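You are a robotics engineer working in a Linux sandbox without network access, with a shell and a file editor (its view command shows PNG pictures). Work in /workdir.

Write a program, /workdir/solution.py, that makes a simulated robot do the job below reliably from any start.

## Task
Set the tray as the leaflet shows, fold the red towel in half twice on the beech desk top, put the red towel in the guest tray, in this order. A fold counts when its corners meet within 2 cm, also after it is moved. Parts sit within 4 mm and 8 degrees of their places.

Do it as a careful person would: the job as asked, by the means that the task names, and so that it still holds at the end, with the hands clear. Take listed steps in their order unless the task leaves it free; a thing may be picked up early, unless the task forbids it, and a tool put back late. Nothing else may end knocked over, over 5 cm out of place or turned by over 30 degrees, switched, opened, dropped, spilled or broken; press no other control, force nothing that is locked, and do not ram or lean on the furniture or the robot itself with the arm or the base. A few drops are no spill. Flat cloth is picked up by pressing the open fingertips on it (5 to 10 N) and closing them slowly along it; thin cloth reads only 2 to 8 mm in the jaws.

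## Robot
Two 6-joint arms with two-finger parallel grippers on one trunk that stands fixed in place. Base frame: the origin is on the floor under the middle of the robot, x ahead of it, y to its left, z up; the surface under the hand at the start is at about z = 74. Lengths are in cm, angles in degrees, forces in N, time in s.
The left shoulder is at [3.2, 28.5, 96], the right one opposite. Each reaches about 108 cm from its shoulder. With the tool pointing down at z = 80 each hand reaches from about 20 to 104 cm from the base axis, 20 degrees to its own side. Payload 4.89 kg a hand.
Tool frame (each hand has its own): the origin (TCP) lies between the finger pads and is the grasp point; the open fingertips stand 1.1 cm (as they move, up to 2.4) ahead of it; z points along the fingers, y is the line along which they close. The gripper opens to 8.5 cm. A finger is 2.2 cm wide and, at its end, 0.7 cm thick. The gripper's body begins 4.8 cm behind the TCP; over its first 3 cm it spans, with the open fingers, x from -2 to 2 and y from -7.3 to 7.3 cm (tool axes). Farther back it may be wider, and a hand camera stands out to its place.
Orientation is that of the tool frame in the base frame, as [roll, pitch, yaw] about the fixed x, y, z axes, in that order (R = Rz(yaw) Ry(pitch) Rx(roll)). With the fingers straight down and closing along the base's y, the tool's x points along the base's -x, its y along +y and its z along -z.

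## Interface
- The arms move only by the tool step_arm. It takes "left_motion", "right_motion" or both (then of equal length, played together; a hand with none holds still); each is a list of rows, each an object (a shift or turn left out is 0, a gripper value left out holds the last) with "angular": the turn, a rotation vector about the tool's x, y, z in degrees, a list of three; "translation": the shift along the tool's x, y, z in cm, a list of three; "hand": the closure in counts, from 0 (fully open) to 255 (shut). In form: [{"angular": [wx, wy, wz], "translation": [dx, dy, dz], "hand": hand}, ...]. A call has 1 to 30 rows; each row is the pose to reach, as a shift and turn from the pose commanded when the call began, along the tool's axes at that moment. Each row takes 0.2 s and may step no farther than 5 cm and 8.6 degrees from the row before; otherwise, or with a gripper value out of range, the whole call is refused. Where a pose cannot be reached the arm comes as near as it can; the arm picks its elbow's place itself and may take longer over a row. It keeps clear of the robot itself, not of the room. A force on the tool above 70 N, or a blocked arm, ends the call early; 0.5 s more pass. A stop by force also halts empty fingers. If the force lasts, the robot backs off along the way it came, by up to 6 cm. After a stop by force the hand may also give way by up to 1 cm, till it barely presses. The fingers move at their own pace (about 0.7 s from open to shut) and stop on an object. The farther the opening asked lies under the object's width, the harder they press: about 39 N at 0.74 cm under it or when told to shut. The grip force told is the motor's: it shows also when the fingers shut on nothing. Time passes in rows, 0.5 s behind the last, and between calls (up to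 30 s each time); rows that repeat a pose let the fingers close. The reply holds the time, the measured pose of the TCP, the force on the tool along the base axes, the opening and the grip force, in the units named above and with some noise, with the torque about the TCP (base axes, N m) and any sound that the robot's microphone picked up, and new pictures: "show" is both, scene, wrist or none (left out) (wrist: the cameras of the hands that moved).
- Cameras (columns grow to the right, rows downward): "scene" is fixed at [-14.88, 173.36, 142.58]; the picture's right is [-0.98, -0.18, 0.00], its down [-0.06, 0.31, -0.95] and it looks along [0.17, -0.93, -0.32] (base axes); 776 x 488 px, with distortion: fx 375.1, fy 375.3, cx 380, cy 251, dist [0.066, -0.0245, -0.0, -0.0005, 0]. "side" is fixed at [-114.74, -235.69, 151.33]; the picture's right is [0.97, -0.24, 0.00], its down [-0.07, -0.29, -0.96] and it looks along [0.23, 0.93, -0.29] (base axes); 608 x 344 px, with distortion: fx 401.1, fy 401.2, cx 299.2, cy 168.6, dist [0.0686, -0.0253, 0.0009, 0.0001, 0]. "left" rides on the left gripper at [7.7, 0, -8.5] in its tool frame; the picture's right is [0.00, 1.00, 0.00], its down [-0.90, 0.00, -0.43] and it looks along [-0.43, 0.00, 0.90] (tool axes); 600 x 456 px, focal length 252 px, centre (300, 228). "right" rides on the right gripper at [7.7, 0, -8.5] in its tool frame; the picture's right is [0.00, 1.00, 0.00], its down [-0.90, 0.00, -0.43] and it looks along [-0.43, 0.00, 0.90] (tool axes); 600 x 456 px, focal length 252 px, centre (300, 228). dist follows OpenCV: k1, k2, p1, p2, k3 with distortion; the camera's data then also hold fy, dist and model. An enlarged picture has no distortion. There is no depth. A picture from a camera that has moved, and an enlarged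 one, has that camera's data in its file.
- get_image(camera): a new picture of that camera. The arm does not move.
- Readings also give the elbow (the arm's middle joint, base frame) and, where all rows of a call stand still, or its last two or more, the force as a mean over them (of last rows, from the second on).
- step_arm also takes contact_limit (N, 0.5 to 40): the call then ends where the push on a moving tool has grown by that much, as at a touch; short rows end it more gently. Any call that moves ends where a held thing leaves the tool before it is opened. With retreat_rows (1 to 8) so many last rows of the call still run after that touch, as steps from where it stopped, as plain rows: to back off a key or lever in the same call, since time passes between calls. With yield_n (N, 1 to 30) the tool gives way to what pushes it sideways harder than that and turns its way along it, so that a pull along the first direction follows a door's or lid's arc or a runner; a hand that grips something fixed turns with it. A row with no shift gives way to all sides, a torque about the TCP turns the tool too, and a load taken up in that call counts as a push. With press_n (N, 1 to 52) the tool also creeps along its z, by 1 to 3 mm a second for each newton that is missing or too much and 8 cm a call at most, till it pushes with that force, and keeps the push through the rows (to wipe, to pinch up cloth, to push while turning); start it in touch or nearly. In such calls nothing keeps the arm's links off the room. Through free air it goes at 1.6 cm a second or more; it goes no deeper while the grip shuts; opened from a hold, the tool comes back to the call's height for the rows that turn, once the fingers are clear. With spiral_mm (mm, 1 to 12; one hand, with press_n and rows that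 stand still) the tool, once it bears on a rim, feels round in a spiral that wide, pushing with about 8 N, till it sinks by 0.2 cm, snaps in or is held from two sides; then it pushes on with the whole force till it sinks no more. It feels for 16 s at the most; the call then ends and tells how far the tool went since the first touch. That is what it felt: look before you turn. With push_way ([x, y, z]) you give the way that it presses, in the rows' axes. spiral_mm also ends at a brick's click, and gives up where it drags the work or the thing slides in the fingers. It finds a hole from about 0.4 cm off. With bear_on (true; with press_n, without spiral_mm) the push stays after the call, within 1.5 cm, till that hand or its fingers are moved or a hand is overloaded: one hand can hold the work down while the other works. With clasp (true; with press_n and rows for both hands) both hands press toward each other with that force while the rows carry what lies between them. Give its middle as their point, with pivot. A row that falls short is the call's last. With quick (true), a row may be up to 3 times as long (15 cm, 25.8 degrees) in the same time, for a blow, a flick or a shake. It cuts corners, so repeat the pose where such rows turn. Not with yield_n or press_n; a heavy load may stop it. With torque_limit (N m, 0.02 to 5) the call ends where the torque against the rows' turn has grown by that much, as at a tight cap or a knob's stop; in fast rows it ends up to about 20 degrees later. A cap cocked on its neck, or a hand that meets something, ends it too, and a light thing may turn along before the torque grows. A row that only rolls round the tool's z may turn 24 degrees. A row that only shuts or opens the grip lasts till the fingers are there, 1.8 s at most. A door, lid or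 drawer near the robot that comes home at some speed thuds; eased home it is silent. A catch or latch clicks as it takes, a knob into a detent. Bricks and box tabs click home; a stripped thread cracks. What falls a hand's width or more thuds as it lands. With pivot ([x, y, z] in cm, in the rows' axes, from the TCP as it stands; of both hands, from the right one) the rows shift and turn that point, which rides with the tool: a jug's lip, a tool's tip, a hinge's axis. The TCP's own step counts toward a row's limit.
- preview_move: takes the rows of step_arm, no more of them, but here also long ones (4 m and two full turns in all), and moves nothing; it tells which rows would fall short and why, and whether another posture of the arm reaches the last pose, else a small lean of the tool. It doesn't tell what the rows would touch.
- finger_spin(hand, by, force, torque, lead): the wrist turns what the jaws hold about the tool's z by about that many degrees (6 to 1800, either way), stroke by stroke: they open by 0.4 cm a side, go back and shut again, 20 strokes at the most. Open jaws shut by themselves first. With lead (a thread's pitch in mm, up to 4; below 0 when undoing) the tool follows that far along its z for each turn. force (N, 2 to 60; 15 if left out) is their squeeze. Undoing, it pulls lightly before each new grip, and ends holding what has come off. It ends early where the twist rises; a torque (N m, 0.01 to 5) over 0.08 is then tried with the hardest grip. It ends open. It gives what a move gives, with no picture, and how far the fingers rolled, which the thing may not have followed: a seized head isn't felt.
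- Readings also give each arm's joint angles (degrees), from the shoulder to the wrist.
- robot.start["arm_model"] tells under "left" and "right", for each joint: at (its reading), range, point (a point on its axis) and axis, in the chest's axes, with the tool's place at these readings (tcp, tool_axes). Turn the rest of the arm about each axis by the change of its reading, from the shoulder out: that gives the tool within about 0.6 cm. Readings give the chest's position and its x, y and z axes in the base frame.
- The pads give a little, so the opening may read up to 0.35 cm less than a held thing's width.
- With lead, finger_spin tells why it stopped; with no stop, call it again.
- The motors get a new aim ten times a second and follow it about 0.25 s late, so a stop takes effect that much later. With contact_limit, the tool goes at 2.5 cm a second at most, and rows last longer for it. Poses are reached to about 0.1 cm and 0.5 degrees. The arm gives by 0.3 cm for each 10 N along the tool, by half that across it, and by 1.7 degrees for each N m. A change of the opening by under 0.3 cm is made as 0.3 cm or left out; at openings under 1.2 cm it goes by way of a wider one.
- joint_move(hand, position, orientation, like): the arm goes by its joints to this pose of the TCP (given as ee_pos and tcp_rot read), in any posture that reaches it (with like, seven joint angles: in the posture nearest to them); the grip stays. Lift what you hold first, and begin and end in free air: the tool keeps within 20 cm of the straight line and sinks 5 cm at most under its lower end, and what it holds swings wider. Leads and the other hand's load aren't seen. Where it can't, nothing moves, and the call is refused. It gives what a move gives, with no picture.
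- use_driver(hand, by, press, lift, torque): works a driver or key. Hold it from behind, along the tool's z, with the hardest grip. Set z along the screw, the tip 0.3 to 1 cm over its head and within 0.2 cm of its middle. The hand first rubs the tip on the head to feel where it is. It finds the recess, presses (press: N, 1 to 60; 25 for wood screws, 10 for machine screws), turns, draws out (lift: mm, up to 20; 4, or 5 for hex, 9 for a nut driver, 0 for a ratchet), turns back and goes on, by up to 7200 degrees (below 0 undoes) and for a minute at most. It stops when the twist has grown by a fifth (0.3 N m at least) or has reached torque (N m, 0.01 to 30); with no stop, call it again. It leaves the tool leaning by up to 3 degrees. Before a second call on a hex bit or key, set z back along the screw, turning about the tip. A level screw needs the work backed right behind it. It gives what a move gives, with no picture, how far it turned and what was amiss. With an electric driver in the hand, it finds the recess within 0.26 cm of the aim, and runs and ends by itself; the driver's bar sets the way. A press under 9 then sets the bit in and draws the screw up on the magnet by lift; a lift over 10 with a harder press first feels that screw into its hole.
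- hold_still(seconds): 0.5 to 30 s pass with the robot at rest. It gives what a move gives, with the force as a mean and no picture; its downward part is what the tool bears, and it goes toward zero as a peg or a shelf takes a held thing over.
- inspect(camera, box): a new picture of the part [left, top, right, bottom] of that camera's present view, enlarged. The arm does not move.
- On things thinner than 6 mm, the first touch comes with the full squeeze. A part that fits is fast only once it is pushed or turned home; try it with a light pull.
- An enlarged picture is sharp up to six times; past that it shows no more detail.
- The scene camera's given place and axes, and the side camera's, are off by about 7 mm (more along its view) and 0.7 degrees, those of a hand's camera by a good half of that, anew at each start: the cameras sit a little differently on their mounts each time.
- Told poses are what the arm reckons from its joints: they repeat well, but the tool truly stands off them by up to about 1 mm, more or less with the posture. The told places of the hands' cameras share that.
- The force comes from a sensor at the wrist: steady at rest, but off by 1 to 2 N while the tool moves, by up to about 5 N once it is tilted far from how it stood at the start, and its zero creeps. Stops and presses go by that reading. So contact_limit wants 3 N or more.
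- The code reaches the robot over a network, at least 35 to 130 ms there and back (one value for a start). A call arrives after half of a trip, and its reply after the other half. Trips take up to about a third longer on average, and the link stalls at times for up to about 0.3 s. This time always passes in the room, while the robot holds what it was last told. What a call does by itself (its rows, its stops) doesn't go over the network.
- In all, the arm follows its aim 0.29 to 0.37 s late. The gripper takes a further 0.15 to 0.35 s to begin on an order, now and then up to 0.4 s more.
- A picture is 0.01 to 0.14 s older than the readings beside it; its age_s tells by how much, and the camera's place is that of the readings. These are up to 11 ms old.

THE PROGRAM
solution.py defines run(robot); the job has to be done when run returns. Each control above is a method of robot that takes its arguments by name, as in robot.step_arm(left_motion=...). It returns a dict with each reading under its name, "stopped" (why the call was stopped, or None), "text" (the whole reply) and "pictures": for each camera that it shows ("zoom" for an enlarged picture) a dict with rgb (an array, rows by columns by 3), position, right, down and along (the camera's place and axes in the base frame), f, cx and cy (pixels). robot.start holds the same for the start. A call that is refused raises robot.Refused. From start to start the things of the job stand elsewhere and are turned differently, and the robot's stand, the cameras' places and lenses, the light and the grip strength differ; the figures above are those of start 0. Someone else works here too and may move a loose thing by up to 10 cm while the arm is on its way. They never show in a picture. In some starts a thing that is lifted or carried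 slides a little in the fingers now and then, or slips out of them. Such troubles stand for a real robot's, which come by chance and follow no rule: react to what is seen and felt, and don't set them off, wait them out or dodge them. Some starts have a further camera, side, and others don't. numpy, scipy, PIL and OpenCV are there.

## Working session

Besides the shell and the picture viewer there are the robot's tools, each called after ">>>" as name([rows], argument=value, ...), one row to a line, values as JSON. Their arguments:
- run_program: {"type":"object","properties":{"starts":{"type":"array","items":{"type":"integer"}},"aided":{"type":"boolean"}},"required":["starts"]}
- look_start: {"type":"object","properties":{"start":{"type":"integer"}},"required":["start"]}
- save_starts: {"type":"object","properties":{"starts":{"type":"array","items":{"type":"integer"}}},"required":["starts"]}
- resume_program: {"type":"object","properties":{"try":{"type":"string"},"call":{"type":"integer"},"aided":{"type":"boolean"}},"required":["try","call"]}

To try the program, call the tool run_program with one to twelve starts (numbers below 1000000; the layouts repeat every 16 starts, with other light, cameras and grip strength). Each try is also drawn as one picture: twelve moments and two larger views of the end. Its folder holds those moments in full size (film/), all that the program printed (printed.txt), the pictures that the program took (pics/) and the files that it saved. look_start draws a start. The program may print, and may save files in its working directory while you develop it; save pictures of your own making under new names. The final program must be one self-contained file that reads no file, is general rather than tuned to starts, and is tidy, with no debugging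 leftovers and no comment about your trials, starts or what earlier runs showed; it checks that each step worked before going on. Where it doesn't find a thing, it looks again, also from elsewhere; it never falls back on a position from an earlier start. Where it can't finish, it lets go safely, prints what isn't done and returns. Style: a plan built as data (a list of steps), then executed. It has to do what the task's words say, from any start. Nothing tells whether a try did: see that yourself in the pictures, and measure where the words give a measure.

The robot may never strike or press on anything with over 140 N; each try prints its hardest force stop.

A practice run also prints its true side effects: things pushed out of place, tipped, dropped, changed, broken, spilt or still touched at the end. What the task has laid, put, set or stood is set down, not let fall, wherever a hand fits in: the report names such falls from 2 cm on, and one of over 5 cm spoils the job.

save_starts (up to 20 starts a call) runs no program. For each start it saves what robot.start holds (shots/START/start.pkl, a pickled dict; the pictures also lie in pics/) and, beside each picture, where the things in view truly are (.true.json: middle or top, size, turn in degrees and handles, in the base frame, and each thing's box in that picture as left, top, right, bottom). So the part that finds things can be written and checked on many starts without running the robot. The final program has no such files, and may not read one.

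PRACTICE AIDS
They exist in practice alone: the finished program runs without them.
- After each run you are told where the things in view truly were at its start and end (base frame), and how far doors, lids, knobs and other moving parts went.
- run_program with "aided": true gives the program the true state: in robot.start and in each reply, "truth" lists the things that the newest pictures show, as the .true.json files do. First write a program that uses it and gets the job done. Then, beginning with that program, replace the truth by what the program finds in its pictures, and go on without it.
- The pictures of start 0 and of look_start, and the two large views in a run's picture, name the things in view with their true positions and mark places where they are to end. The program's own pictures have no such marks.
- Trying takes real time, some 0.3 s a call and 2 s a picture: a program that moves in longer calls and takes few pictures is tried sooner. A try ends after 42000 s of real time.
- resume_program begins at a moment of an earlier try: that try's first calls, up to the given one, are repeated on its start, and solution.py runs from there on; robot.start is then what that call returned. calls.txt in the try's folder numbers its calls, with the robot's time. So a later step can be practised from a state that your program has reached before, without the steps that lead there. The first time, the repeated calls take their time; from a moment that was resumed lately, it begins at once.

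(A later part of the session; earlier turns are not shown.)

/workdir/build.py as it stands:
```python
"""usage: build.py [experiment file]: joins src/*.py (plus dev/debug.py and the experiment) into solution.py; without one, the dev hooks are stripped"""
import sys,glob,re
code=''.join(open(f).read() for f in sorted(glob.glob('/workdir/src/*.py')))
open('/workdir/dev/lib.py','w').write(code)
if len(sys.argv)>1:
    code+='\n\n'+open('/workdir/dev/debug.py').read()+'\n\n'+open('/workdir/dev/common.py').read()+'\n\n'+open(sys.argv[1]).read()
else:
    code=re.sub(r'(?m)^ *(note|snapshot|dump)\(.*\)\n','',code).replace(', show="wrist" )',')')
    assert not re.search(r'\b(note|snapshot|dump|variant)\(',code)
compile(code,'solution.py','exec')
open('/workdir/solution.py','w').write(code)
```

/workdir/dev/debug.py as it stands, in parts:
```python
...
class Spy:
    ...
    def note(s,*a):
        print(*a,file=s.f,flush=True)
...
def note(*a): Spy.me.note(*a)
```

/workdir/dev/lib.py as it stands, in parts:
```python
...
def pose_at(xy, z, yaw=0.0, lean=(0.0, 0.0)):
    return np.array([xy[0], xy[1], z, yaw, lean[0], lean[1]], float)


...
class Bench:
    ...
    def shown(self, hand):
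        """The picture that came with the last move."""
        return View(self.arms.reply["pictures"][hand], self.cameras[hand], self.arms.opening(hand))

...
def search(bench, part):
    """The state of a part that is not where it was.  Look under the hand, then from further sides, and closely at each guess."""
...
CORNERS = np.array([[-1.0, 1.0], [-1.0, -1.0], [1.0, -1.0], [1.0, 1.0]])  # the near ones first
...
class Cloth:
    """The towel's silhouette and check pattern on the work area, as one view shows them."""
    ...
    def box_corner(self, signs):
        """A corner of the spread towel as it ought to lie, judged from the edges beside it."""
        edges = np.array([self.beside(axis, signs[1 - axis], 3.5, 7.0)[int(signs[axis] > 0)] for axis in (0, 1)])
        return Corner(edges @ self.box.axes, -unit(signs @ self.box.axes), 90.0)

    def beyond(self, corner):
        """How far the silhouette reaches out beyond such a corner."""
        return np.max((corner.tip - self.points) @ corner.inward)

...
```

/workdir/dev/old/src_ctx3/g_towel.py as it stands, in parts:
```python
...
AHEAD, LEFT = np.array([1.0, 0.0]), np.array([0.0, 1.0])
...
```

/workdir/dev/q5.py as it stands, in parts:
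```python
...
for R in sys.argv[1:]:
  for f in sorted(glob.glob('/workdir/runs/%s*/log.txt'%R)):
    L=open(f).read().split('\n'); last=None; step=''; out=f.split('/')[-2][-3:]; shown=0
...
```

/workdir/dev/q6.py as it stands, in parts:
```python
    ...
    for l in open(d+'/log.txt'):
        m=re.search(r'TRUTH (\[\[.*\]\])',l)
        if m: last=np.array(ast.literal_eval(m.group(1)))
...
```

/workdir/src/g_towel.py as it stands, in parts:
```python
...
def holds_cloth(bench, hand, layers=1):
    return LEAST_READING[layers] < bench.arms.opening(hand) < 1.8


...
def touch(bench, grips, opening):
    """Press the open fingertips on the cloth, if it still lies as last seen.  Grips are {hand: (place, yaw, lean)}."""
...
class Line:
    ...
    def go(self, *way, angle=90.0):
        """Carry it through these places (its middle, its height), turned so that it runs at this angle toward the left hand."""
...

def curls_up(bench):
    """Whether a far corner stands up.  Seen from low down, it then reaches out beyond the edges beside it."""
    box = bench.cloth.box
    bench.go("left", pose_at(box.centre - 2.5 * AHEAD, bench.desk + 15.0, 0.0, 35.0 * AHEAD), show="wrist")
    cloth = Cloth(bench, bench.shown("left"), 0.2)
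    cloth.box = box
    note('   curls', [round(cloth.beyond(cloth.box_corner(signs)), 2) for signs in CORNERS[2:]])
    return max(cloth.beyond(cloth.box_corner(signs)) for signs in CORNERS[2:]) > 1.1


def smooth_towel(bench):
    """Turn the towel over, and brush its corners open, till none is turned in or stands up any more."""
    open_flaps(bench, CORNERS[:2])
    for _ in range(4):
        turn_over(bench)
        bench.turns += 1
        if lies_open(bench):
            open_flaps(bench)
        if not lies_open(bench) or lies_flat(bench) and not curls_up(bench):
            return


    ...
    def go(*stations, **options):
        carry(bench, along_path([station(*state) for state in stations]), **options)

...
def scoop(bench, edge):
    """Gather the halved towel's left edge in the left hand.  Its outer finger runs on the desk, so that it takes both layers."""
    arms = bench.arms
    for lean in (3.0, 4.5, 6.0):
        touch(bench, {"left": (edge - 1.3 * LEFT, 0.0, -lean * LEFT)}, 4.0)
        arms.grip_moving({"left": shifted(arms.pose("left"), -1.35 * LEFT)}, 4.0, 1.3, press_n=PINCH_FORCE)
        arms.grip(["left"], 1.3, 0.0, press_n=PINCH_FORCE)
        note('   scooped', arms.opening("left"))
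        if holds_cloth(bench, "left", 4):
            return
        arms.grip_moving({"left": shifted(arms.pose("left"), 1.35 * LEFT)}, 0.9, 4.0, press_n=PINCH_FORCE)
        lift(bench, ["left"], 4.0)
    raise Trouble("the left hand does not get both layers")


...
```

View /workdir/view/a.png

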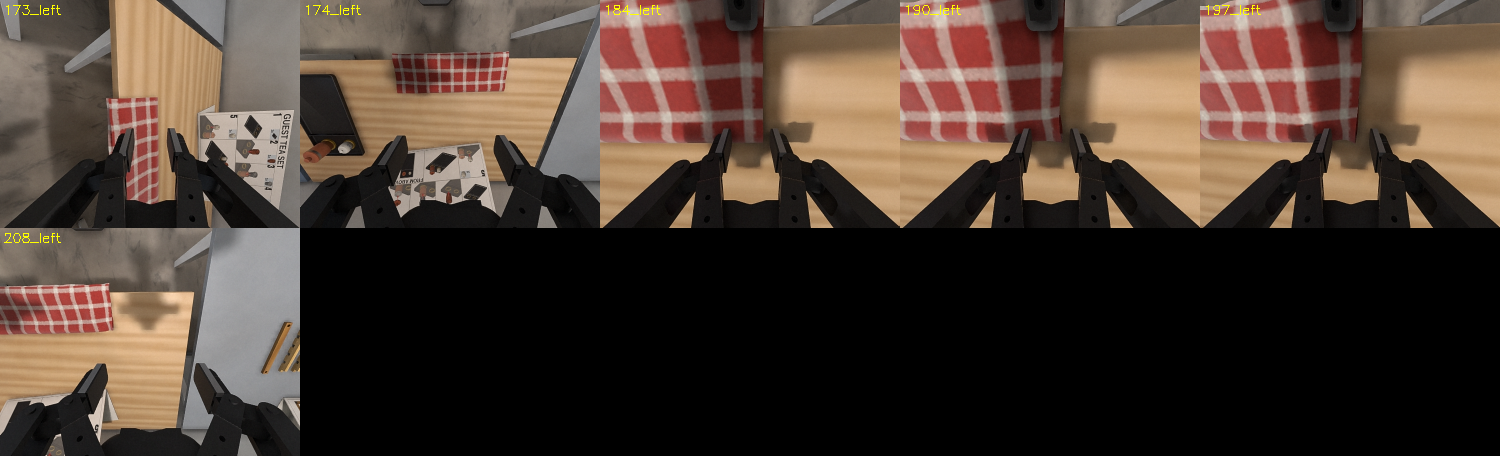

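```bash
cd /workdir && python - <<'E'
p='src/g_towel.py'; s=open(p).read()
old=s[s.index("def curls_up(bench):"):s.index("def smooth_towel")]
new='''def curls_up(bench):
    """Whether the far corners stand up.  Seen from low down, they then reach out beyond the edges beside them."""
    box = bench.cloth.box
    bench.go("left", pose_at(box.centre - 2.5 * AHEAD, bench.desk + 15.0, 0.0, 35.0 * AHEAD), show="wrist")
    cloth = Cloth(bench, bench.shown("left"), 0.2)
    cloth.box = box
    note('   curls', [round(cloth.beyond(cloth.box_corner(signs)), 2) for signs in CORNERS[2:]])
    return sum(max(cloth.beyond(cloth.box_corner(signs)), 0.0) for signs in CORNERS[2:]) > 1.1


'''
s=s.replace(old,new)
s=s.replace("    for lean in (3.0, 4.5, 6.0):\n        touch(bench, {\"left\"","    for lean, layers in ((3.0, 4), (4.5, 4), (6.0, 2)):\n        touch(bench, {\"left\"")
s=s.replace('if holds_cloth(bench, "left", 4):','if holds_cloth(bench, "left", layers):')
open(p,'w').write(s)
E
grep -n "def scoop" -A14 src/g_towel.py; python build.py dev/e_all.py && python dev/mock.py 57.3 -45 1 | grep -v "^\[" | tail -8 | cut -c1-200
```

```text
526:def scoop(bench, edge):
527-    """Gather the halved towel's left edge in the left hand.  Its outer finger runs on the desk, so that it takes both layers."""
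528-    arms = bench.arms
529-    for lean, layers in ((3.0, 4), (4.5, 4), (6.0, 2)):
530-        touch(bench, {"left": (edge - 1.3 * LEFT, 0.0, -lean * LEFT)}, 4.0)
531-        arms.grip_moving({"left": shifted(arms.pose("left"), -1.35 * LEFT)}, 4.0, 1.3, press_n=PINCH_FORCE)
532-        arms.grip(["left"], 1.3, 0.0, press_n=PINCH_FORCE)
533-        note('   scooped', arms.opening("left"))
534-        if holds_cloth(bench, "left", layers):
535-            return
536-        arms.grip_moving({"left": shifted(arms.pose("left"), 1.35 * LEFT)}, 0.9, 4.0, press_n=PINCH_FORCE)
537-        lift(bench, ["left"], 4.0)
538-    raise Trouble("the left hand does not get both layers")
539-
540-
spread the towel out True 78
smooth its corners True 121
fold it in half True 168
fold it in half again True 209
  joint right (np.float64(3.3), 3, [51.7, -9.3, 75.1]) 97 quart
  !! right [58.9 -0.3 97.9] 140 [46. -3.] 33.9 stage quart
  !! right [ 59.3   0.4 100.3] 142 [43. -6.] 31.2 stage quart
lay it in the tray True 244
```

>>> run_program(starts=[184,185,186,187,188,189,190,191,195,197,198,204], aided=true)

```text
start 184: the program ran to its end; ended at 486 s after 191 calls; force stops 0; side effects: none; picture: runs/064_start184/film.png
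truly, at the start (base frame, cm): clay cup middle [91.0, -14.1, 77.6], turned 164.0 degrees; tea strainer middle [88.6, -4.6, 76.4], turned 30.0 degrees; clay lid middle [71.3, -16.0, 75.5], turned 136.0 degrees; sugar pot middle [73.3, 1.9, 76.8], turned 103.0 degrees; red towel middle [74.4, 28.1, 75.7], its own corners [[67.5, 28.3, 74.1], [70.7, 19.8, 74.1], [87.4, 37.3, 74.1], [75.8, 44.7, 74.1]], 36% lying open; beech desk top top [87.8, -1.0, 74.0], turned -90.0 degrees; guest tray top [74.0, -35.5, 74.5], turned -90.0 degrees; guest tray middle [79.6, -35.5, 75.0], turned -90.0 degrees
truly, at the end (base frame, cm): clay cup middle [92.2, -40.0, 78.1], turned -175.0 degrees; tea strainer middle [92.1, -39.9, 80.1], turned 31.0 degrees; clay lid middle [92.2, -39.9, 83.4], turned 136.0 degrees; sugar pot middle [92.1, -30.4, 77.3], turned 108.0 degrees; red towel middle [73.3, -36.0, 75.1], its own corners [[63.9, -29.0, 74.8], [63.9, -29.1, 74.6], [64.0, -29.7, 75.2], [63.9, -29.5, 75.0]], 25% lying open; beech desk top top [87.8, -1.0, 74.0], turned -90.0 degrees; guest tray top [74.0, -35.5, 74.5], turned -90.0 degrees; guest tray middle [79.6, -35.5, 75.0], turned -90.0 degrees

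start 185: the program ran to its end; ended at 481 s after 187 calls; force stops 0; side effects: none; picture: runs/064_start185/film.png
truly, at the start (base frame, cm): clay cup middle [91.6, -14.2, 77.6], turned 56.0 degrees; tea strainer middle [82.6, -15.1, 76.4], turned -84.0 degrees; clay lid middle [78.0, -4.6, 75.5], turned -129.0 degrees; sugar pot middle [77.2, -24.0, 76.8], turned -35.0 degrees; red towel middle [81.0, 28.8, 75.7], its own corners [[74.4, 28.1, 74.1], [77.7, 18.9, 74.1], [90.4, 40.5, 74.1], [75.4, 32.6, 74.9]], 30% lying open; beech desk top top [87.8, -6.0, 74.0], turned -90.0 degrees; guest tray top [74.0, -40.5, 74.5], turned -90.0 degrees; guest tray middle [79.6, -40.5, 75.0], turned -90.0 degrees
truly, at the end (base frame, cm): clay cup middle [92.1, -45.1, 78.1], turned 56.0 degrees; tea strainer middle [92.1, -45.1, 80.1], turned -83.0 degrees; clay lid middle [92.2, -45.1, 83.4], turned -129.0 degrees; sugar pot middle [92.0, -35.6, 77.3], turned -30.0 degrees; red towel middle [73.8, -40.9, 74.9], its own corners [[63.9, -34.9, 74.9], [64.0, -34.3, 74.6], [64.5, -34.7, 75.2], [64.3, -34.7, 75.0]], 26% lying open; beech desk top top [87.8, -6.0, 74.0], turned -90.0 degrees; guest tray top [74.0, -40.5, 74.5], turned -90.0 degrees; guest tray middle [79.6, -40.5, 75.0], turned -90.0 degrees

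start 186: the program ran to its end; ended at 551 s after 216 calls; force stops 0; side effects: none; picture: runs/064_start186/film.png
truly, at the start (base frame, cm): clay cup middle [79.5, -14.2, 77.6], turned -123.0 degrees; tea strainer middle [90.8, -11.9, 76.4], turned -154.0 degrees; clay lid middle [67.1, -9.8, 75.5], turned 21.0 degrees; sugar pot middle [75.7, -23.7, 76.8], turned 76.0 degrees; red towel middle [81.2, 21.5, 75.9], its own corners [[73.9, 20.5, 74.2], [78.0, 11.7, 74.1], [95.3, 33.2, 74.1], [76.6, 25.1, 74.6]], 32% lying open; beech desk top top [87.8, -6.0, 74.0], turned -90.0 degrees; guest tray top [74.0, -40.5, 74.5], turned -90.0 degrees; guest tray middle [79.6, -40.5, 75.0], turned -90.0 degrees
truly, at the end (base frame, cm): clay cup middle [92.0, -45.1, 78.1], turned -123.0 degrees; tea strainer middle [92.0, -45.2, 80.1], turned -154.0 degrees; clay lid middle [92.0, -45.2, 83.4], turned 21.0 degrees; sugar pot middle [92.0, -35.6, 77.3], turned 80.0 degrees; red towel middle [73.7, -40.8, 75.2], its own corners [[64.4, -34.4, 75.5], [64.6, -34.4, 75.2], [63.8, -35.1, 75.2], [63.8, -34.7, 74.9]], 26% lying open; beech desk top top [87.8, -6.0, 74.0], turned -90.0 degrees; guest tray top [74.0, -40.5, 74.5], turned -90.0 degrees; guest tray middle [79.6, -40.5, 75.0], turned -90.0 degrees

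start 187: the program ran to its end; ended at 494 s after 195 calls; force stops 0; side effects: none; picture: runs/064_start187/film.png
truly, at the start (base frame, cm): clay cup middle [89.7, -11.1, 77.6], turned -20.0 degrees; tea strainer middle [78.2, -8.1, 76.4], turned -60.0 degrees; clay lid middle [66.5, -16.9, 75.5], turned -71.0 degrees; sugar pot middle [65.6, -7.7, 76.8], turned 142.0 degrees; red towel middle [77.0, 30.9, 75.8], its own corners [[67.3, 29.2, 74.1], [77.1, 22.4, 74.1], [82.1, 42.1, 74.1], [67.9, 35.4, 75.8]], 29% lying open; beech desk top top [87.8, -1.0, 74.0], turned -90.0 degrees; guest tray top [74.0, -35.5, 74.5], turned -90.0 degrees; guest tray middle [79.6, -35.5, 75.0], turned -90.0 degrees
truly, at the end (base frame, cm): clay cup middle [92.2, -40.0, 78.1], turned -20.0 degrees; tea strainer middle [92.1, -39.9, 80.1], turned -60.0 degrees; clay lid middle [92.1, -40.0, 83.4], turned -32.0 degrees; sugar pot middle [92.2, -30.4, 77.3], turned 148.0 degrees; red towel middle [73.8, -35.5, 74.9], its own corners [[64.3, -29.4, 75.2], [64.1, -29.4, 74.9], [64.1, -29.2, 74.7], [64.2, -28.9, 74.6]], 27% lying open; beech desk top top [87.8, -1.0, 74.0], turned -90.0 degrees; guest tray top [74.0, -35.5, 74.5], turned -90.0 degrees; guest tray middle [79.6, -35.5, 75.0], turned -90.0 degrees
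once more: the sugar pot is not between the fingers

start 188: the program ran to its end; ended at 587 s after 221 calls; force stops 0; side effects: none; picture: runs/064_start188/film.png
truly, at the start (base frame, cm): clay cup middle [82.0, -17.1, 77.6], turned -37.0 degrees; tea strainer middle [90.6, -7.4, 76.4], turned -94.0 degrees; clay lid middle [72.0, -10.8, 75.5], turned 74.0 degrees; sugar pot middle [64.0, -23.6, 76.8], turned -155.0 degrees; red towel middle [78.2, 21.3, 76.1], its own corners [[72.0, 18.8, 74.1], [78.0, 11.3, 74.1], [82.8, 35.0, 74.1], [69.2, 23.8, 74.1]], 29% lying open; beech desk top top [87.8, -6.0, 74.0], turned -90.0 degrees; guest tray top [74.0, -40.5, 74.5], turned -90.0 degrees; guest tray middle [79.6, -40.5, 75.0], turned -90.0 degrees
truly, at the end (base frame, cm): clay cup middle [92.1, -44.9, 78.1], turned -37.0 degrees; tea strainer middle [92.1, -45.0, 80.1], turned -91.0 degrees; clay lid middle [92.1, -45.0, 83.4], turned 74.0 degrees; sugar pot middle [92.0, -35.5, 77.3], turned -149.0 degrees; red towel middle [73.8, -40.7, 75.2], its own corners [[63.3, -35.1, 75.1], [63.5, -35.6, 75.3], [64.3, -34.9, 75.2], [64.5, -34.8, 75.8]], 26% lying open; beech desk top top [87.8, -6.0, 74.0], turned -90.0 degrees; guest tray top [74.0, -40.5, 74.5], turned -90.0 degrees; guest tray middle [79.6, -40.5, 75.0], turned -90.0 degrees
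once more: the tea strainer is not where it was

start 189: the program ran to its end; ended at 587 s after 227 calls; force stops 0; side effects: none; picture: runs/064_start189/film.png
truly, at the start (base frame, cm): clay cup middle [84.1, -1.3, 77.6], turned 124.0 degrees; tea strainer middle [72.6, 2.6, 76.4], turned -61.0 degrees; clay lid middle [72.5, -18.4, 75.5], turned 6.0 degrees; sugar pot middle [83.2, -11.5, 76.8], turned 102.0 degrees; red towel middle [77.0, 26.1, 75.9], its own corners [[69.7, 25.3, 74.3], [73.7, 16.1, 74.1], [89.7, 36.4, 74.1], [72.5, 31.1, 74.7]], 31% lying open; beech desk top top [87.8, -1.0, 74.0], turned -90.0 degrees; guest tray top [74.0, -35.5, 74.5], turned -90.0 degrees; guest tray middle [79.6, -35.5, 75.0], turned -90.0 degrees
truly, at the end (base frame, cm): clay cup middle [92.0, -39.9, 78.1], turned 104.0 degrees; tea strainer middle [91.9, -39.9, 80.1], turned 32.0 degrees; clay lid middle [92.0, -39.9, 83.4], turned 8.0 degrees; sugar pot middle [92.0, -30.5, 77.3], turned 107.0 degrees; red towel middle [74.5, -35.9, 75.3], its own corners [[64.7, -29.1, 74.6], [65.1, -30.3, 74.8], [64.6, -30.4, 74.9], [65.9, -30.9, 76.0]], 24% lying open; beech desk top top [87.8, -1.0, 74.0], turned -90.0 degrees; guest tray top [73.9, -35.5, 74.5], turned -90.0 degrees; guest tray middle [79.5, -35.5, 75.0], turned -90.0 degrees
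once more: the right hand was stopped: stopped in row 4 (right hand): the held thing left the tool; the commanded pose is now the measured one

start 190: the program ran to its end; ended at 466 s after 191 calls; force stops 0; side effects: none; picture: runs/064_start190/film.png
truly, at the start (base frame, cm): clay cup middle [64.3, -3.0, 77.6], turned -98.0 degrees; tea strainer middle [69.6, -14.8, 76.4], turned -72.0 degrees; clay lid middle [80.1, -14.7, 75.5], turned 71.0 degrees; sugar pot middle [91.7, -22.8, 76.8], turned 68.0 degrees; red towel middle [79.4, 18.8, 76.2], its own corners [[73.5, 21.8, 74.1], [75.7, 12.5, 74.1], [92.3, 24.4, 74.1], [73.7, 23.8, 74.1]], 26% lying open; beech desk top top [87.8, -6.0, 74.0], turned -90.0 degrees; guest tray top [74.0, -40.5, 74.5], turned -90.0 degrees; guest tray middle [79.6, -40.5, 75.0], turned -90.0 degrees
truly, at the end (base frame, cm): clay cup middle [92.2, -45.0, 78.1], turned -101.0 degrees; tea strainer middle [92.1, -45.0, 80.1], turned -71.0 degrees; clay lid middle [92.1, -45.0, 83.4], turned 72.0 degrees; sugar pot middle [92.1, -35.4, 77.3], turned 74.0 degrees; red towel middle [73.5, -40.3, 75.2], its own corners [[63.3, -34.1, 74.9], [63.7, -34.7, 75.1], [63.6, -35.0, 75.2], [64.1, -34.3, 75.2]], 24% lying open; beech desk top top [87.8, -6.0, 74.0], turned -90.0 degrees; guest tray top [74.0, -40.5, 74.5], turned -90.0 degrees; guest tray middle [79.6, -40.5, 75.0], turned -90.0 degrees

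start 191: the program ran to its end; ended at 1233 s after 491 calls; force stops 0; side effects: none; picture: runs/064_start191/film.png
truly, at the start (base frame, cm): clay cup middle [91.0, -3.0, 77.6], turned -171.0 degrees; tea strainer middle [77.9, -11.0, 76.4], turned -62.0 degrees; clay lid middle [81.6, 0.2, 75.5], turned 166.0 degrees; sugar pot middle [86.2, -14.9, 76.8], turned 110.0 degrees; red towel middle [87.2, 31.9, 75.6], its own corners [[81.0, 31.4, 74.8], [84.6, 22.3, 74.1], [100.3, 44.0, 74.1], [87.1, 48.8, 74.1]], 37% lying open; beech desk top top [92.8, 4.0, 74.0], turned -90.0 degrees; guest tray top [79.0, -30.5, 74.5], turned -90.0 degrees; guest tray middle [84.6, -30.5, 75.0], turned -90.0 degrees
truly, at the end (base frame, cm): clay cup middle [97.3, -35.5, 78.1], turned -168.0 degrees; tea strainer middle [97.3, -35.4, 80.1], turned -71.0 degrees; clay lid middle [97.4, -35.5, 83.4], turned 166.0 degrees; sugar pot middle [97.3, -25.9, 77.3], turned 115.0 degrees; red towel middle [79.3, -31.1, 75.3], its own corners [[69.5, -25.2, 75.3], [70.0, -25.4, 75.5], [69.2, -25.7, 75.8], [70.4, -24.8, 76.3]], 24% lying open; beech desk top top [92.8, 4.0, 74.0], turned -90.0 degrees; guest tray top [79.2, -30.9, 74.5], turned -90.0 degrees; guest tray middle [84.8, -30.9, 75.0], turned -90.0 degrees
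once more: the tea strainer is not between the fingers
setback in 'fold it in half again': the hands were stopped: stopped in row 14 (left hand): the held thing left the tool; the commanded pose is now the measured one
setback in 'lay it in the tray': the jaws did not close on all layers of the towel
setback in 'lay it in the tray': the jaws did not close on all layers of the towel

start 195: the program ran to its end; ended at 2112 s after 838 calls; force stops 0; side effects: none; picture: runs/064_start195/film.png
truly, at the start (base frame, cm): clay cup middle [82.2, -17.9, 77.6], turned -1.0 degrees; tea strainer middle [72.3, -5.4, 76.4], turned -6.0 degrees; clay lid middle [65.8, -24.4, 75.5], turned 88.0 degrees; sugar pot middle [87.5, -24.8, 76.8], turned 178.0 degrees; red towel middle [78.1, 27.8, 75.8], its own corners [[70.7, 29.1, 74.1], [73.6, 19.3, 74.1], [90.2, 36.5, 74.1], [80.0, 42.7, 74.2]], 33% lying open; beech desk top top [87.8, -6.0, 74.0], turned -90.0 degrees; guest tray top [74.0, -40.5, 74.5], turned -90.0 degrees; guest tray middle [79.6, -40.5, 75.0], turned -90.0 degrees
truly, at the end (base frame, cm): clay cup middle [92.1, -44.8, 78.1], turned -1.0 degrees; tea strainer middle [92.1, -44.8, 80.1], turned -6.0 degrees; clay lid middle [92.2, -44.8, 83.4], turned 88.0 degrees; sugar pot middle [92.1, -35.3, 77.3], turned -177.0 degrees; red towel middle [73.5, -41.0, 75.7], its own corners [[65.4, -32.4, 76.5], [65.2, -34.3, 76.2], [65.4, -34.6, 76.3], [66.5, -35.4, 76.8]], 23% lying open; beech desk top top [87.8, -6.0, 74.0], turned -90.0 degrees; guest tray top [74.0, -40.3, 74.5], turned -90.0 degrees; guest tray middle [79.6, -40.4, 75.0], turned -90.0 degrees
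setback in 'fold it in half again': the towel does not lie as it should
setback in 'lay it in the tray': the towel does not lie as it should
setback in 'fold it in half again': the towel is not in the left hand
setback in 'fold it in half': the hands were stopped: stopped in row 5 (right hand): the held thing left the tool; the commanded pose is now the measured one
setback in 'lay it in the tray': the towel does not lie as it should
stopped instead of spreading again

start 197: the program ran to its end; ended at 492 s after 188 calls; force stops 0; side effects: none; picture: runs/064_start197/film.png
truly, at the start (base frame, cm): clay cup middle [84.5, -23.9, 77.6], turned -34.0 degrees; tea strainer middle [74.6, -9.5, 76.4], turned -85.0 degrees; clay lid middle [71.9, -18.9, 75.5], turned 94.0 degrees; sugar pot middle [83.0, -13.6, 76.8], turned 22.0 degrees; red towel middle [81.9, 25.1, 75.9], its own corners [[73.5, 22.8, 74.1], [80.5, 15.5, 74.1], [90.8, 37.2, 74.1], [75.0, 34.7, 75.5]], 31% lying open; beech desk top top [87.8, -6.0, 74.0], turned -90.0 degrees; guest tray top [74.0, -40.5, 74.5], turned -90.0 degrees; guest tray middle [79.6, -40.5, 75.0], turned -90.0 degrees
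truly, at the end (base frame, cm): clay cup middle [92.1, -45.0, 78.1], turned -23.0 degrees; tea strainer middle [92.2, -45.0, 80.1], turned -85.0 degrees; clay lid middle [92.2, -44.9, 83.4], turned 94.0 degrees; sugar pot middle [92.1, -35.5, 77.3], turned 26.0 degrees; red towel middle [73.7, -40.7, 75.2], its own corners [[64.0, -35.5, 74.8], [64.0, -34.1, 74.6], [64.1, -34.9, 75.5], [64.5, -35.2, 74.8]], 27% lying open; beech desk top top [87.8, -6.0, 74.0], turned -90.0 degrees; guest tray top [74.0, -40.5, 74.5], turned -90.0 degrees; guest tray middle [79.6, -40.5, 75.0], turned -90.0 degrees

start 198: the program ran to its end; ended at 557 s after 216 calls; force stops 0; side effects: none; picture: runs/064_start198/film.png
truly, at the start (base frame, cm): clay cup middle [89.5, -15.3, 77.6], turned 175.0 degrees; tea strainer middle [89.2, -4.9, 76.4], turned 32.0 degrees; clay lid middle [69.2, -18.0, 75.5], turned -125.0 degrees; sugar pot middle [79.1, -23.5, 76.8], turned -153.0 degrees; red towel middle [81.5, 23.8, 75.7], its own corners [[74.1, 16.3, 74.1], [84.9, 15.6, 74.1], [86.3, 40.2, 74.1], [69.9, 29.2, 74.1]], 37% lying open; beech desk top top [92.8, -6.0, 74.0], turned -90.0 degrees; guest tray top [79.0, -40.5, 74.5], turned -90.0 degrees
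truly, at the end (base frame, cm): clay cup middle [97.1, -44.9, 78.1], turned -146.0 degrees; tea strainer middle [97.0, -44.9, 80.1], turned 32.0 degrees; clay lid middle [97.2, -44.8, 83.4], turned -125.0 degrees; sugar pot middle [97.0, -35.4, 77.3], turned -147.0 degrees; red towel middle [78.8, -40.9, 75.1], its own corners [[68.7, -35.2, 74.6], [69.0, -35.2, 74.8], [69.2, -34.8, 75.6], [69.5, -34.8, 75.7]], 26% lying open; beech desk top top [92.8, -6.0, 74.0], turned -90.0 degrees; guest tray top [79.0, -40.5, 74.5], turned -90.0 degrees; guest tray middle [84.6, -40.5, 75.0], turned -90.0 degrees

start 204: the program ran to its end; ended at 553 s after 210 calls; force stops 0; side effects: none; picture: runs/064_start204/film.png
truly, at the start (base frame, cm): clay cup middle [82.0, -17.1, 77.6], turned -37.0 degrees; tea strainer middle [90.6, -7.4, 76.4], turned -94.0 degrees; clay lid middle [72.0, -10.8, 75.5], turned 74.0 degrees; sugar pot middle [64.0, -23.6, 76.8], turned -155.0 degrees; red towel middle [78.2, 21.3, 76.1], its own corners [[72.0, 18.8, 74.1], [78.0, 11.3, 74.1], [82.8, 35.0, 74.1], [69.2, 23.8, 74.1]], 29% lying open; beech desk top top [87.8, -6.0, 74.0], turned -90.0 degrees; guest tray top [74.0, -40.5, 74.5], turned -90.0 degrees; guest tray middle [79.6, -40.5, 75.0], turned -90.0 degrees
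truly, at the end (base frame, cm): clay cup middle [92.1, -45.0, 78.1], turned -37.0 degrees; tea strainer middle [92.1, -45.0, 80.1], turned -94.0 degrees; clay lid middle [92.2, -45.0, 83.4], turned 74.0 degrees; sugar pot middle [92.0, -35.5, 77.3], turned -148.0 degrees; red towel middle [73.7, -41.2, 75.2], its own corners [[64.0, -35.0, 74.8], [64.3, -35.0, 74.6], [64.7, -33.6, 74.9], [64.6, -34.4, 74.8]], 26% lying open; beech desk top top [87.8, -6.0, 74.0], turned -90.0 degrees; guest tray top [74.0, -40.5, 74.5], turned -90.0 degrees; guest tray middle [79.6, -40.5, 75.0], turned -90.0 degrees
```

```bash
cd /workdir && python dev/q4.py 064; for s in 189 191 195; do echo == $s; grep -n "STEP\|SETBACK\|curls\|folded?\|half \|scooped\|tails\|clamped\|stowed?\|TRUTH" runs/064_start$s/log.txt | sed 's/np.float64//g; s/array//g; s/ sides.*all/ all/' | awk '/STEP fold it in half$/{p=1} /STEP spread/{p=0; print} p' | cut -c1-135; done | head -170
```

```text
064_start184 z0 Rb 0.0 Rt 0.2 Lt 0.3 Lb 0.4 | F2 1.7 xy 0.7 x -2.1 z -0.5 +0.0 +0.5 +1.1 | END 0.9 xy 0.7 z 0.0 0.2 0.4 0.6
064_start185 z0 Rb 0.1 Rt 0.0 Lt 0.0 Lb 0.3 | F2 2.0 xy 0.7 x -2.3 z -1.1 -0.2 +0.1 +0.8 | END 0.9 xy 0.6 z 0.0 0.3 0.4 0.6
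064_start186 z0 Rb 0.0 Rt 0.5 Lt 0.0 Lb 0.0 | F2 1.3 xy 0.9 x -2.2 z -0.5 +0.0 +0.5 +0.7 | END 1.1 xy 1.1 z 0.3 0.6 0.6 0.9
064_start187 z0 Rb 0.0 Rt 0.0 Lt 0.0 Lb 0.2 | F2 1.2 xy 0.4 x -2.1 z -0.8 +0.0 +0.2 +0.4 | END 0.8 xy 0.5 z 0.0 0.1 0.3 0.6
064_start188 z0 Rb 0.0 Rt 0.0 Lt 0.0 Lb 0.4 | F2 2.1 xy 1.3 x -2.0 z -1.2 -0.4 +0.0 +0.5 | END 1.4 xy 1.3 z 0.5 0.7 0.6 1.2
064_start189 z0 Rb 0.0 Rt 0.0 Lt 0.4 Lb 1.4 | F2 2.9 xy 1.7 x -2.2 z -0.6 +0.0 +0.5 +1.7 | END 2.6 xy 2.2 z 0.0 0.2 0.3 1.4
064_start190 z0 Rb 0.2 Rt 0.0 Lt 0.0 Lb 0.0 | F2 1.2 xy 0.7 x -1.9 z -1.0 -0.1 +0.1 +0.0 | END 1.0 xy 0.9 z 0.3 0.5 0.6 0.6
064_start191 z0 Rb 0.2 Rt 0.3 Lt 0.0 Lb 0.0 | F2 3.8 xy 0.7 x -2.1 z -1.0 -0.1 +2.7 +2.8
    z0 Rb 0.6 Rt 0.3 Lt 0.6 Lb 0.0 | F2 1.4 xy 0.8 x -1.7 z -0.7 -0.3 -0.2 +0.5
    z0 Rb 0.0 Rt 1.2 Lt 0.0 Lb 0.9 | F2 2.4 xy 1.1 x -1.8 z -1.1 +0.2 +0.6 +1.1 | END 1.6 xy 1.5 z 0.7 0.9 1.2 1.7
064_start195 z0 Rb 0.0 Rt 0.0 Lt 0.0 Lb 0.5 | F2 1.2 xy 0.6 x -1.9 z +0.0 +0.2 +0.6 +1.0
    z0 Rb 0.0 Rt 0.0 Lt 0.5 Lb 0.2 | F2 1.4 xy 1.2 x -2.6 z -0.5 -0.2 +0.3 +0.5 | END 1.8 xy 1.8 z 1.0 1.1 0.9 1.3
    z0 Rb 0.1 Rt 0.0 Lt 0.5 Lb 0.6 | F2 3.2 xy 0.5 x -2.2 z -0.9 +0.3 +2.0 +2.3
    z0 Rb 0.0 Rt 1.9 Lt 0.4 Lb 1.0
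    z0 Rb 0.0 Rt 1.9 Lt 0.3 Lb 1.0 | F2 3.7 xy 2.7 x -2.1 z -1.0 +0.1 +0.4 +1.6 | END 3.2 xy 3.2 z 1.9 1.6 1.7 2.2
064_start197 z0 Rb 0.0 Rt 0.0 Lt 1.2 Lb 0.4 | F2 1.5 xy 1.1 x -2.3 z -0.4 +0.1 +0.1 +0.9 | END 1.4 xy 1.4 z 0.0 0.2 0.2 0.9
064_start198 z0 Rb 0.6 Rt 0.0 Lt 0.0 Lb 0.1 | F2 2.4 xy 1.0 x -2.4 z -1.5 -1.1 +0.6 +0.7 | END 1.4 xy 0.9 z 0.0 0.2 1.0 1.1
064_start204 z0 Rb 0.0 Rt 0.0 Lt 0.0 Lb 0.0 | F2 1.3 xy 1.2 x -1.7 z -0.4 -0.1 +0.2 +0.3 | END 1.6 xy 1.6 z 0.0 0.2 0.2 0.3
== 189
138:STEP spread the towel out
271:STEP fold it in half
282:   TRUTH [[82.5,-14.1,74.1],[55.1,-13.5,73.4],[55.3,25.5,73.3],[81.7,24.5,75.5]] all 48.05
294:   clamped [0.16, 0.2]
303:   tails [26.5 26.5] [([-1.4 , -0.75]), ([ 0.42, -1.12])]
308:   tails [27.9 26.5] [([ 0.26, -0.25]), ([ 0.4, -0.5])]
316:   TRUTH [[54.8,-9.7,73.3],[55.5,-9.2,74.1],[55.4,29.8,74.2],[55.9,29.1,72.5]] all 39.51
317:   folded? share 0.504 [61.9 10.1] [13.7 39.3] 0.1 [13.5 13.4 39.8 39. ] even 0.63
318:   half left top 13.15 jut 2.27
319:   half right top 13.26 jut 2.26
320:STEP fold it in half again
332:   clamped [0.36]
339:   scooped 0.44
351:   TRUTH [[55.1,-9.7,73.5],[55.8,-9.3,74.1],[55.6,-9.4,74.6],[56.6,-8.9,75.8]] all 2.86
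352:   folded? share 0.248 [61.6 -0.2] [14.1 19. ] 0.8 [14.2 13.3 18.9 18.4] even 0.63
353:STEP lay it in the tray
365:   clamped [0.6]
377:   TRUTH [[64.7,-29.1,74.6],[65.1,-30.3,74.8],[64.6,-30.4,74.9],[65.9,-30.9,76.0]] all 2.58
379:   stowed? [10.25  8.5 ]
380:   folded? share 0.255 [ 75.  -36.2] [19. 14.] 2.7 [19.8 17.7 14.3 15.1] even 0.57
== 191
133:STEP spread the towel out
227:STEP fold it in half
237:   TRUTH [[59.9,-13.5,73.1],[87.4,-13.7,74.3],[87.5,26.1,74.1],[59.9,26.1,73.3]] all 48.39
249:   clamped [0.22, 0.22]
258:   tails [26.5 26.5] [([ 0.09, -0.19]), ([ 0.41, -0.06])]
266:   TRUTH [[59.4,-8.9,73.9],[59.9,-9.2,72.8],[59.7,30.3,73.2],[59.7,30.1,74.0]] all 39.50
267:   folded? share 0.492 [66.4 10.4] [13.3 39.3] 0.1 [13.3 13.2 39.9 39.2] even 0.61
268:   half left top 13.28 jut 2.78
269:   half right top 13.56 jut 2.81
270:STEP fold it in half again
282:   clamped [0.25]
288:   scooped 0.43
293:SETBACK the hands were stopped: stopped in row 14 (left hand): the held thing left the tool; the commanded pose is now the measured
301:   TRUTH [[59.9,-9.1,73.7],[60.2,-9.2,73.0],[59.2,-9.8,75.0],[59.3,-9.6,73.7]] all 2.32
302:   folded? share 0.246 [66.1 -0.2] [13.9 18.9] -1.3 [14.  13.8 19.  19.2] even 0.57
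304:STEP spread the towel out
464:STEP fold it in half
474:   TRUTH [[60.3,-13.7,72.9],[87.5,-13.2,74.7],[87.5,26.2,74.1],[59.8,25.8,74.0]] all 48.30
486:   clamped [0.14, 0.14]
495:   tails [26.5 26.5] [([-0.02,  0.75]), ([-1.43,  1.  ])]
500:   tails [26.5 27.9] [([ 0.16, -0.  ]), ([0.34, 0.25])]
508:   TRUTH [[60.3,-9.0,73.5],[60.5,-8.9,73.1],[59.6,30.5,73.0],[59.7,30.2,74.1]] all 39.51
509:   folded? share 0.494 [66.6 10.7] [13.4 39.3] 1.3 [13.3 13.  39.8 39. ] even 0.62
510:   half left top 13.33 jut 2.83
511:   half right top 13.44 jut 2.19
512:STEP fold it in half again
524:   clamped [0.25]
530:   scooped 1.12
542:   TRUTH [[60.6,-9.3,73.8],[60.6,-9.1,73.4],[59.9,-9.4,74.6],[60.5,-9.2,73.9]] all 1.42
543:   folded? share 0.243 [66.2  1. ] [13.4 19.2] 5.0 [13.6 13.5 19.3 19.3] even 0.63
544:STEP lay it in the tray
556:   clamped [0.32]
557:SETBACK the jaws did not close on all layers of the towel
565:   TRUTH [[60.2,-9.3,74.2],[61.1,-7.6,74.1],[59.7,-9.4,74.5],[60.2,-9.2,74.4]] all 2.32
566:   folded? share 0.248 [66.2  1. ] [13.6 19.4] 4.1 [13.7 13.8 19.5 19.2] even 0.62
567:STEP lay it in the tray
579:   clamped [0.32]
580:SETBACK the jaws did not close on all layers of the towel
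588:   TRUTH [[60.1,-9.3,74.0],[60.9,-7.5,73.9],[59.5,-9.4,74.3],[60.0,-9.2,74.1]] all 2.39
589:STEP spread the towel out
739:STEP fold it in half
749:   TRUTH [[87.4,-13.7,74.1],[60.1,-12.9,74.0],[60.4,26.1,73.1],[87.5,25.6,75.0]] all 48.10
761:   clamped [0.14, 0.22]
770:   tails [26.5 26.5] [([-1.43, -0.75]), ([ 0.35, -0.5 ])]
775:   tails [27.9 26.5] [([ 0.36, -0.  ]), ([0.32, 0.25])]
783:   TRUTH [[60.2,-8.6,73.0],[60.0,-7.9,74.4],[60.6,30.9,74.1],[60.6,30.4,72.8]] all 39.52
784:   folded? share 0.491 [66.9 10.8] [13.1 39.5] -0.8 [13.6 12.8 39.8 39.3] even 0.64
785:   half left top 13.43 jut 2.18
786:   half right top 13.58 jut 2.58
787:STEP fold it in half again
799:   clamped [0.25]
806:   scooped 0.76
818:   TRUTH [[60.5,-8.9,73.0],[60.2,-8.4,74.3],[60.5,-9.4,74.7],[59.6,-8.8,75.2]] all 2.38
819:   folded? share 0.248 [66.   0.8] [13.8 19.2] 2.2 [13.8 14.  18.8 19.2] even 0.59
820:STEP lay it in the tray
832:   clamped [0.4]
842:   TRUTH [[69.5,-25.2,75.3],[70.0,-25.4,75.5],[69.2,-25.7,75.8],[70.4,-24.8,76.3]] all 1.58
844:   stowed? [10.25  8.5 ]
845:   folded? share 0.256 [ 79.4 -31.5] [19.3 14.3] -1.8 [19.8 18.3 14.7 14.5] even 0.53
== 195
88:STEP spread the towel out
289:STEP fold it in half
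301:   TRUTH [[82.7,-13.8,74.1],[55.1,-13.9,73.3],[55.4,25.8,72.9],[82.7,25.9,74.6]] all 48.45
314:   clamped [0.15, 0.15]
323:   tails [26.5 26.5] [([-1.58,  0.12]), ([-1.66,  0.13])]
328:   tails [28.1 28.2] [([0.49, 0.12]), ([0.49, 0.13])]
336:   TRUTH [[55.5,-9.0,74.2],[55.8,-9.0,74.3],[55.8,30.4,74.1],[55.4,30.4,72.8]] all 39.43
337:   folded? share 0.505 [62.2 10.6] [13.5 39.3] 0.1 [13.4 13.7 40.  39.3] even 0.65
338:   half left top 13.14 jut 1.89
339:   half right top 13.43 jut 1.68
340:STEP fold it in half again
352:   clamped [0.22]
361:   scooped 0.48
373:   TRUTH [[55.4,-8.8,74.1],[55.7,-8.8,74.3],[55.8,-8.9,74.7],[55.6,-9.4,75.1]] all 1.18
374:   folded? share 0.237 [61.9  0.2] [13.8 18.5] -1.1 [14.2 13.5 17.8 18.5] even 0.53
375:SETBACK the towel does not lie as it should
382:   TRUTH [[55.4,-8.8,74.1],[55.7,-8.8,74.3],[55.8,-8.9,74.7],[55.6,-9.4,75.1]] all 1.18
383:   folded? share 0.239 [62.   0.2] [13.9 18.5] -1.2 [14.3 13.8 17.8 18.5] even 0.52
385:STEP spread the towel out
529:STEP fold it in half
541:   TRUTH [[82.6,-13.6,74.1],[55.3,-14.0,73.0],[55.5,25.5,72.8],[82.6,25.7,74.3]] all 48.20
553:   clamped [0.15, 0.15]
562:   tails [26.5 26.5] [([-1.58, -0.06]), ([-1.66,  0.06])]
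567:   tails [28.1 28.2] [([ 0.47, -0.06]), ([0.39, 0.06])]
575:   TRUTH [[55.3,-9.2,74.4],[55.5,-9.1,74.6],[56.0,30.2,74.7],[55.3,30.3,73.6]] all 39.51
576:   folded? share 0.506 [62.1 10.4] [13.7 39.2] -0.7 [13.7 13.5 39.5 39.2] even 0.64
577:   half left top 13.28 jut 1.78
578:   half right top 13.52 jut 2.02
579:STEP fold it in half again
591:   clamped [0.44]
600:   scooped 1.0
612:   TRUTH [[54.7,-9.5,73.6],[54.9,-9.4,73.9],[55.3,-8.5,74.4],[55.5,-9.7,74.6]] all 1.41
613:   folded? share 0.239 [61.6 -0.3] [13.8 18.5] -1.5 [14.  13.3 18.3 18.4] even 0.54
614:STEP lay it in the tray
626:   clamped [0.44]
638:   TRUTH [[64.8,-34.2,75.6],[64.7,-35.1,75.7],[65.9,-34.9,75.5],[64.2,-35.5,75.9]] all 1.85
640:   stowed? [10.    8.25]
641:   folded? share 0.245 [ 73.9 -41. ] [18.3 14.5] 0.3 [18.7 17.5 14.8 13.6] even 0.44
642:SETBACK the towel does not lie as it should
649:   TRUTH [[64.8,-34.2,75.6],[64.7,-35.1,75.7],[65.9,-34.9,75.5],[64.2,-35.5,75.9]] all 1.85
650:   folded? share 0.253 [ 74. -41.] [18.5 14.5] 0.3 [19.  17.9 15.2 14. ] even 0.44
651:   folded? share 0.253 [ 74. -41.] [18.5 14.5] 0.3 [19.  17.9 15.2 14. ] even 0.44
653:STEP spread the towel out
880:STEP fold it in half
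891:   TRUTH [[82.5,-13.8,74.1],[55.2,-13.7,72.9],[54.9,25.7,73.6],[82.4,25.6,74.7]] all 48.19
903:   clamped [0.15, 0.18]
912:   tails [26.5 26.5] [([-1.64, -0.63]), ([-0.32, -0.5 ])]
917:   tails [28.1 26.8] [([0.36, 0.12]), ([-0.02,  0.13])]
925:   TRUTH [[54.8,-8.8,72.9],[54.9,-8.5,73.8],[55.7,30.4,74.9],[55.3,30.4,72.7]] all 39.26
926:   folded? share 0.490 [61.9 10.7] [13.3 39.2] -1.7 [13.5 12.8 39.8 39. ] even 0.64
927:   half left top 12.88 jut 1.88
928:   half right top 13.39 jut 2.64
929:STEP fold it in half again
941:   clamped [0.22]
949:   scooped 0.41
954:SETBACK the towel is not in the left hand
962:   TRUTH [[55.1,-8.9,73.1],[55.2,-8.6,73.9],[54.8,-8.8,74.0],[54.5,-8.9,74.9]] all 1.90
963:STEP spread the towel out
1118:STEP fold it in half
1130:   TRUTH [[82.3,-14.0,74.1],[56.4,-10.3,75.9],[55.1,25.8,73.5],[81.3,24.0,75.1]] all 48.21
1142:   clamped [0.18, 0.48]
1145:SETBACK the hands were stopped: stopped in row 5 (right hand): the held thing left the tool; the commanded pose is now the measure
1154:   TRUTH [[64.2,0.6,74.1],[81.6,4.0,74.2],[76.7,18.5,74.8],[74.1,7.2,75.6]] all 21.84
1156:STEP spread the towel out
1261:STEP fold it in half
1273:   TRUTH [[82.1,-14.3,74.1],[54.9,-12.7,75.7],[55.0,25.7,73.6],[81.0,23.9,75.1]] all 48.32
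1286:   clamped [0.18, 0.18]
1295:   tails [26.5 26.5] [([0.3 , 0.75]), ([-1.89,  0.75])]
1300:   tails [26.5 28.4] [([ 0.25, -0.  ]), ([ 0.06, -0.25])]
1308:   TRUTH [[55.0,-9.3,73.1],[56.1,-8.8,74.6],[55.4,30.0,75.1],[56.6,29.3,72.6]] all 39.35
1309:   folded? share 0.502 [61.9 10.5] [13.8 39. ] -0.0 [13.  13.5 39.8 39. ] even 0.62
1310:   half left top 13.38 jut 2.38
1311:   half right top 12.93 jut 1.68
1312:STEP fold it in half again
1324:   clamped [0.41]
1333:   scooped 1.07
1345:   TRUTH [[55.2,-9.2,73.1],[56.3,-8.9,74.2],[56.6,-8.8,74.5],[57.5,-7.8,75.7]] all 3.74
1346:   folded? share 0.255 [62.2  0.8] [14.2 19. ] 4.7 [14.3 14.  19.2 18.7] even 0.63
1347:STEP lay it in the tray
1359:   clamped [0.41]
1371:   TRUTH [[65.4,-32.4,76.5],[65.2,-34.3,76.2],[65.4,-34.6,76.3],[66.5,-35.4,76.8]] all 3.21
1373:   stowed? [ 9.75 10.75]
1374:   folded? share 0.252 [ 73.9 -41.7] [18.1 14.5] -6.7 [19.1 16.2 15.2 14.6] even 0.57
1375:SETBACK the towel does not lie as it should
1382:   TRUTH [[65.4,-32.4,76.5],[65.2,-34.3,76.2],[65.4,-34.6,76.3],[66.5,-35.4,76.8]] all 3.21
1383:STEP spread the towel out
```

```bash
cd /workdir && cat > dev/q7.py <<'E'
"""q7.py RUN..: far corners' true rise and inward shift against what the top and the low look tell"""
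import re,ast,glob,sys,numpy as np
rows=[]
for R in sys.argv[1:]:
  for f in sorted(glob.glob('/workdir/runs/%s*/log.txt'%R)):
    last=top=None
    for l in open(f).read().replace('np.float64','').split('\n'):
        m=re.search(r'TRUTH (\[\[.*\]\])',l)
        if m: last=np.array(ast.literal_eval(m.group(1)))
        m=re.search(r'^      corners (\[.*\])',l)
        if m: top=ast.literal_eval(m.group(1))
        m=re.search(r'curls (\[.*\])',l)
        if m and len(top)==4:
            low=ast.literal_eval(m.group(1)); c=last.mean(0)
            far=sorted([p for p in last if p[0]>c[0]],key=lambda p:p[1]); near=sorted([p for p in last if p[0]<c[0]],key=lambda p:p[1])
            for i in range(2):
                rows.append((far[i][2]-74.1,np.linalg.norm((far[i]-near[1-i])[:2])-48.0,top[2+i],low[i],low[i]-top[2+i],f.split('/')[-2][-12:]+'RL'[i]))
rows.sort()
for r in rows:
    if r[0]>0.35 or r[4]>0.4: print('z %.1f diag %+.1f top %+.2f low %+.2f diff %+.2f %s'%r)
z=np.array([r[:5] for r in rows]); s=z[:,0]<0.15; print(len(z),'flat:',s.sum(),z[s,2:].mean(0).round(2),z[s,2:].std(0).round(2))
E
python dev/q7.py 061 063 064
```

```text
z 0.0 diag -1.5 top -0.87 low +0.20 diff +1.07 064_start191R
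z 0.0 diag -1.3 top -0.70 low +0.36 diff +1.06 063_start182R
z 0.0 diag -0.1 top +0.00 low +0.44 diff +0.44 064_start188R
z 0.0 diag +0.2 top -0.09 low +0.36 diff +0.45 063_start179R
z 0.3 diag -0.1 top -0.03 low +0.44 diff +0.47 064_start185L
z 0.4 diag -0.2 top +0.17 low +0.34 diff +0.17 061_start150L
z 0.4 diag -0.1 top -0.35 low -0.18 diff +0.17 063_start181R
z 0.4 diag +0.1 top +0.52 low +0.62 diff +0.10 061_start149R
z 0.4 diag +0.1 top +0.18 low +0.62 diff +0.44 064_start198L
z 0.4 diag +0.2 top -0.09 low +0.00 diff +0.09 064_start188L
z 0.4 diag +0.2 top +0.01 low +0.53 diff +0.52 063_start178L
z 0.4 diag +0.3 top +0.19 low +0.47 diff +0.28 064_start184L
z 0.4 diag +0.4 top +0.28 low +0.41 diff +0.13 064_start197L
z 0.4 diag +0.5 top +0.26 low +0.53 diff +0.27 063_start177R
z 0.4 diag +0.6 top +0.14 low +0.75 diff +0.61 061_start158R
z 0.5 diag +0.1 top +0.16 low +0.71 diff +0.55 061_start152L
z 0.5 diag +0.1 top +0.00 low +0.35 diff +0.35 063_start181L
z 0.5 diag +0.3 top -0.03 low +0.34 diff +0.37 064_start195L
z 0.5 diag +0.6 top +0.15 low +0.87 diff +0.72 061_start153L
z 0.6 diag -0.3 top +0.02 low +0.60 diff +0.58 064_start191R
z 0.6 diag -0.1 top +0.19 low +0.67 diff +0.48 064_start195L
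z 0.6 diag +0.3 top -0.01 low +0.64 diff +0.65 064_start198R
z 0.7 diag -0.3 top -0.14 low +0.63 diff +0.77 061_start151R
z 0.7 diag -0.1 top +0.17 low +0.88 diff +0.71 061_start152R
z 0.7 diag +0.0 top +0.19 low +0.88 diff +0.69 063_start172R
z 0.7 diag +0.3 top +0.00 low +0.79 diff +0.79 061_start157L
z 0.7 diag +0.3 top +0.35 low +1.22 diff +0.87 064_start191L
z 0.7 diag +0.4 top +0.43 low +1.16 diff +0.73 063_start182L
z 0.8 diag -1.2 top -0.18 low +0.53 diff +0.71 064_start198R
z 0.8 diag -0.5 top +0.17 low +0.70 diff +0.53 061_start149L
z 0.9 diag -1.2 top -0.03 low +0.42 diff +0.45 064_start191L
z 0.9 diag -0.2 top +0.35 low +1.41 diff +1.06 064_start195L
z 1.0 diag -3.4 top -0.71 low -0.26 diff +0.45 064_start195L
z 1.0 diag -3.0 top -0.88 low -0.62 diff +0.26 064_start195L
z 1.2 diag -0.5 top -0.16 low +0.90 diff +1.06 063_start179R
z 1.3 diag -1.2 top +0.01 low +0.98 diff +0.97 063_start172L
z 1.4 diag -1.5 top -0.62 low +0.35 diff +0.97 064_start189L
z 1.8 diag -1.2 top -0.26 low +1.42 diff +1.68 061_start154L
z 2.1 diag -1.2 top -0.53 low +1.92 diff +2.45 061_start151L
z 2.7 diag -3.1 top -0.25 low +3.03 diff +3.28 061_start158L
102 flat: 57 [-0.19 -0.17  0.02] [0.19 0.3  0.3 ]
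```

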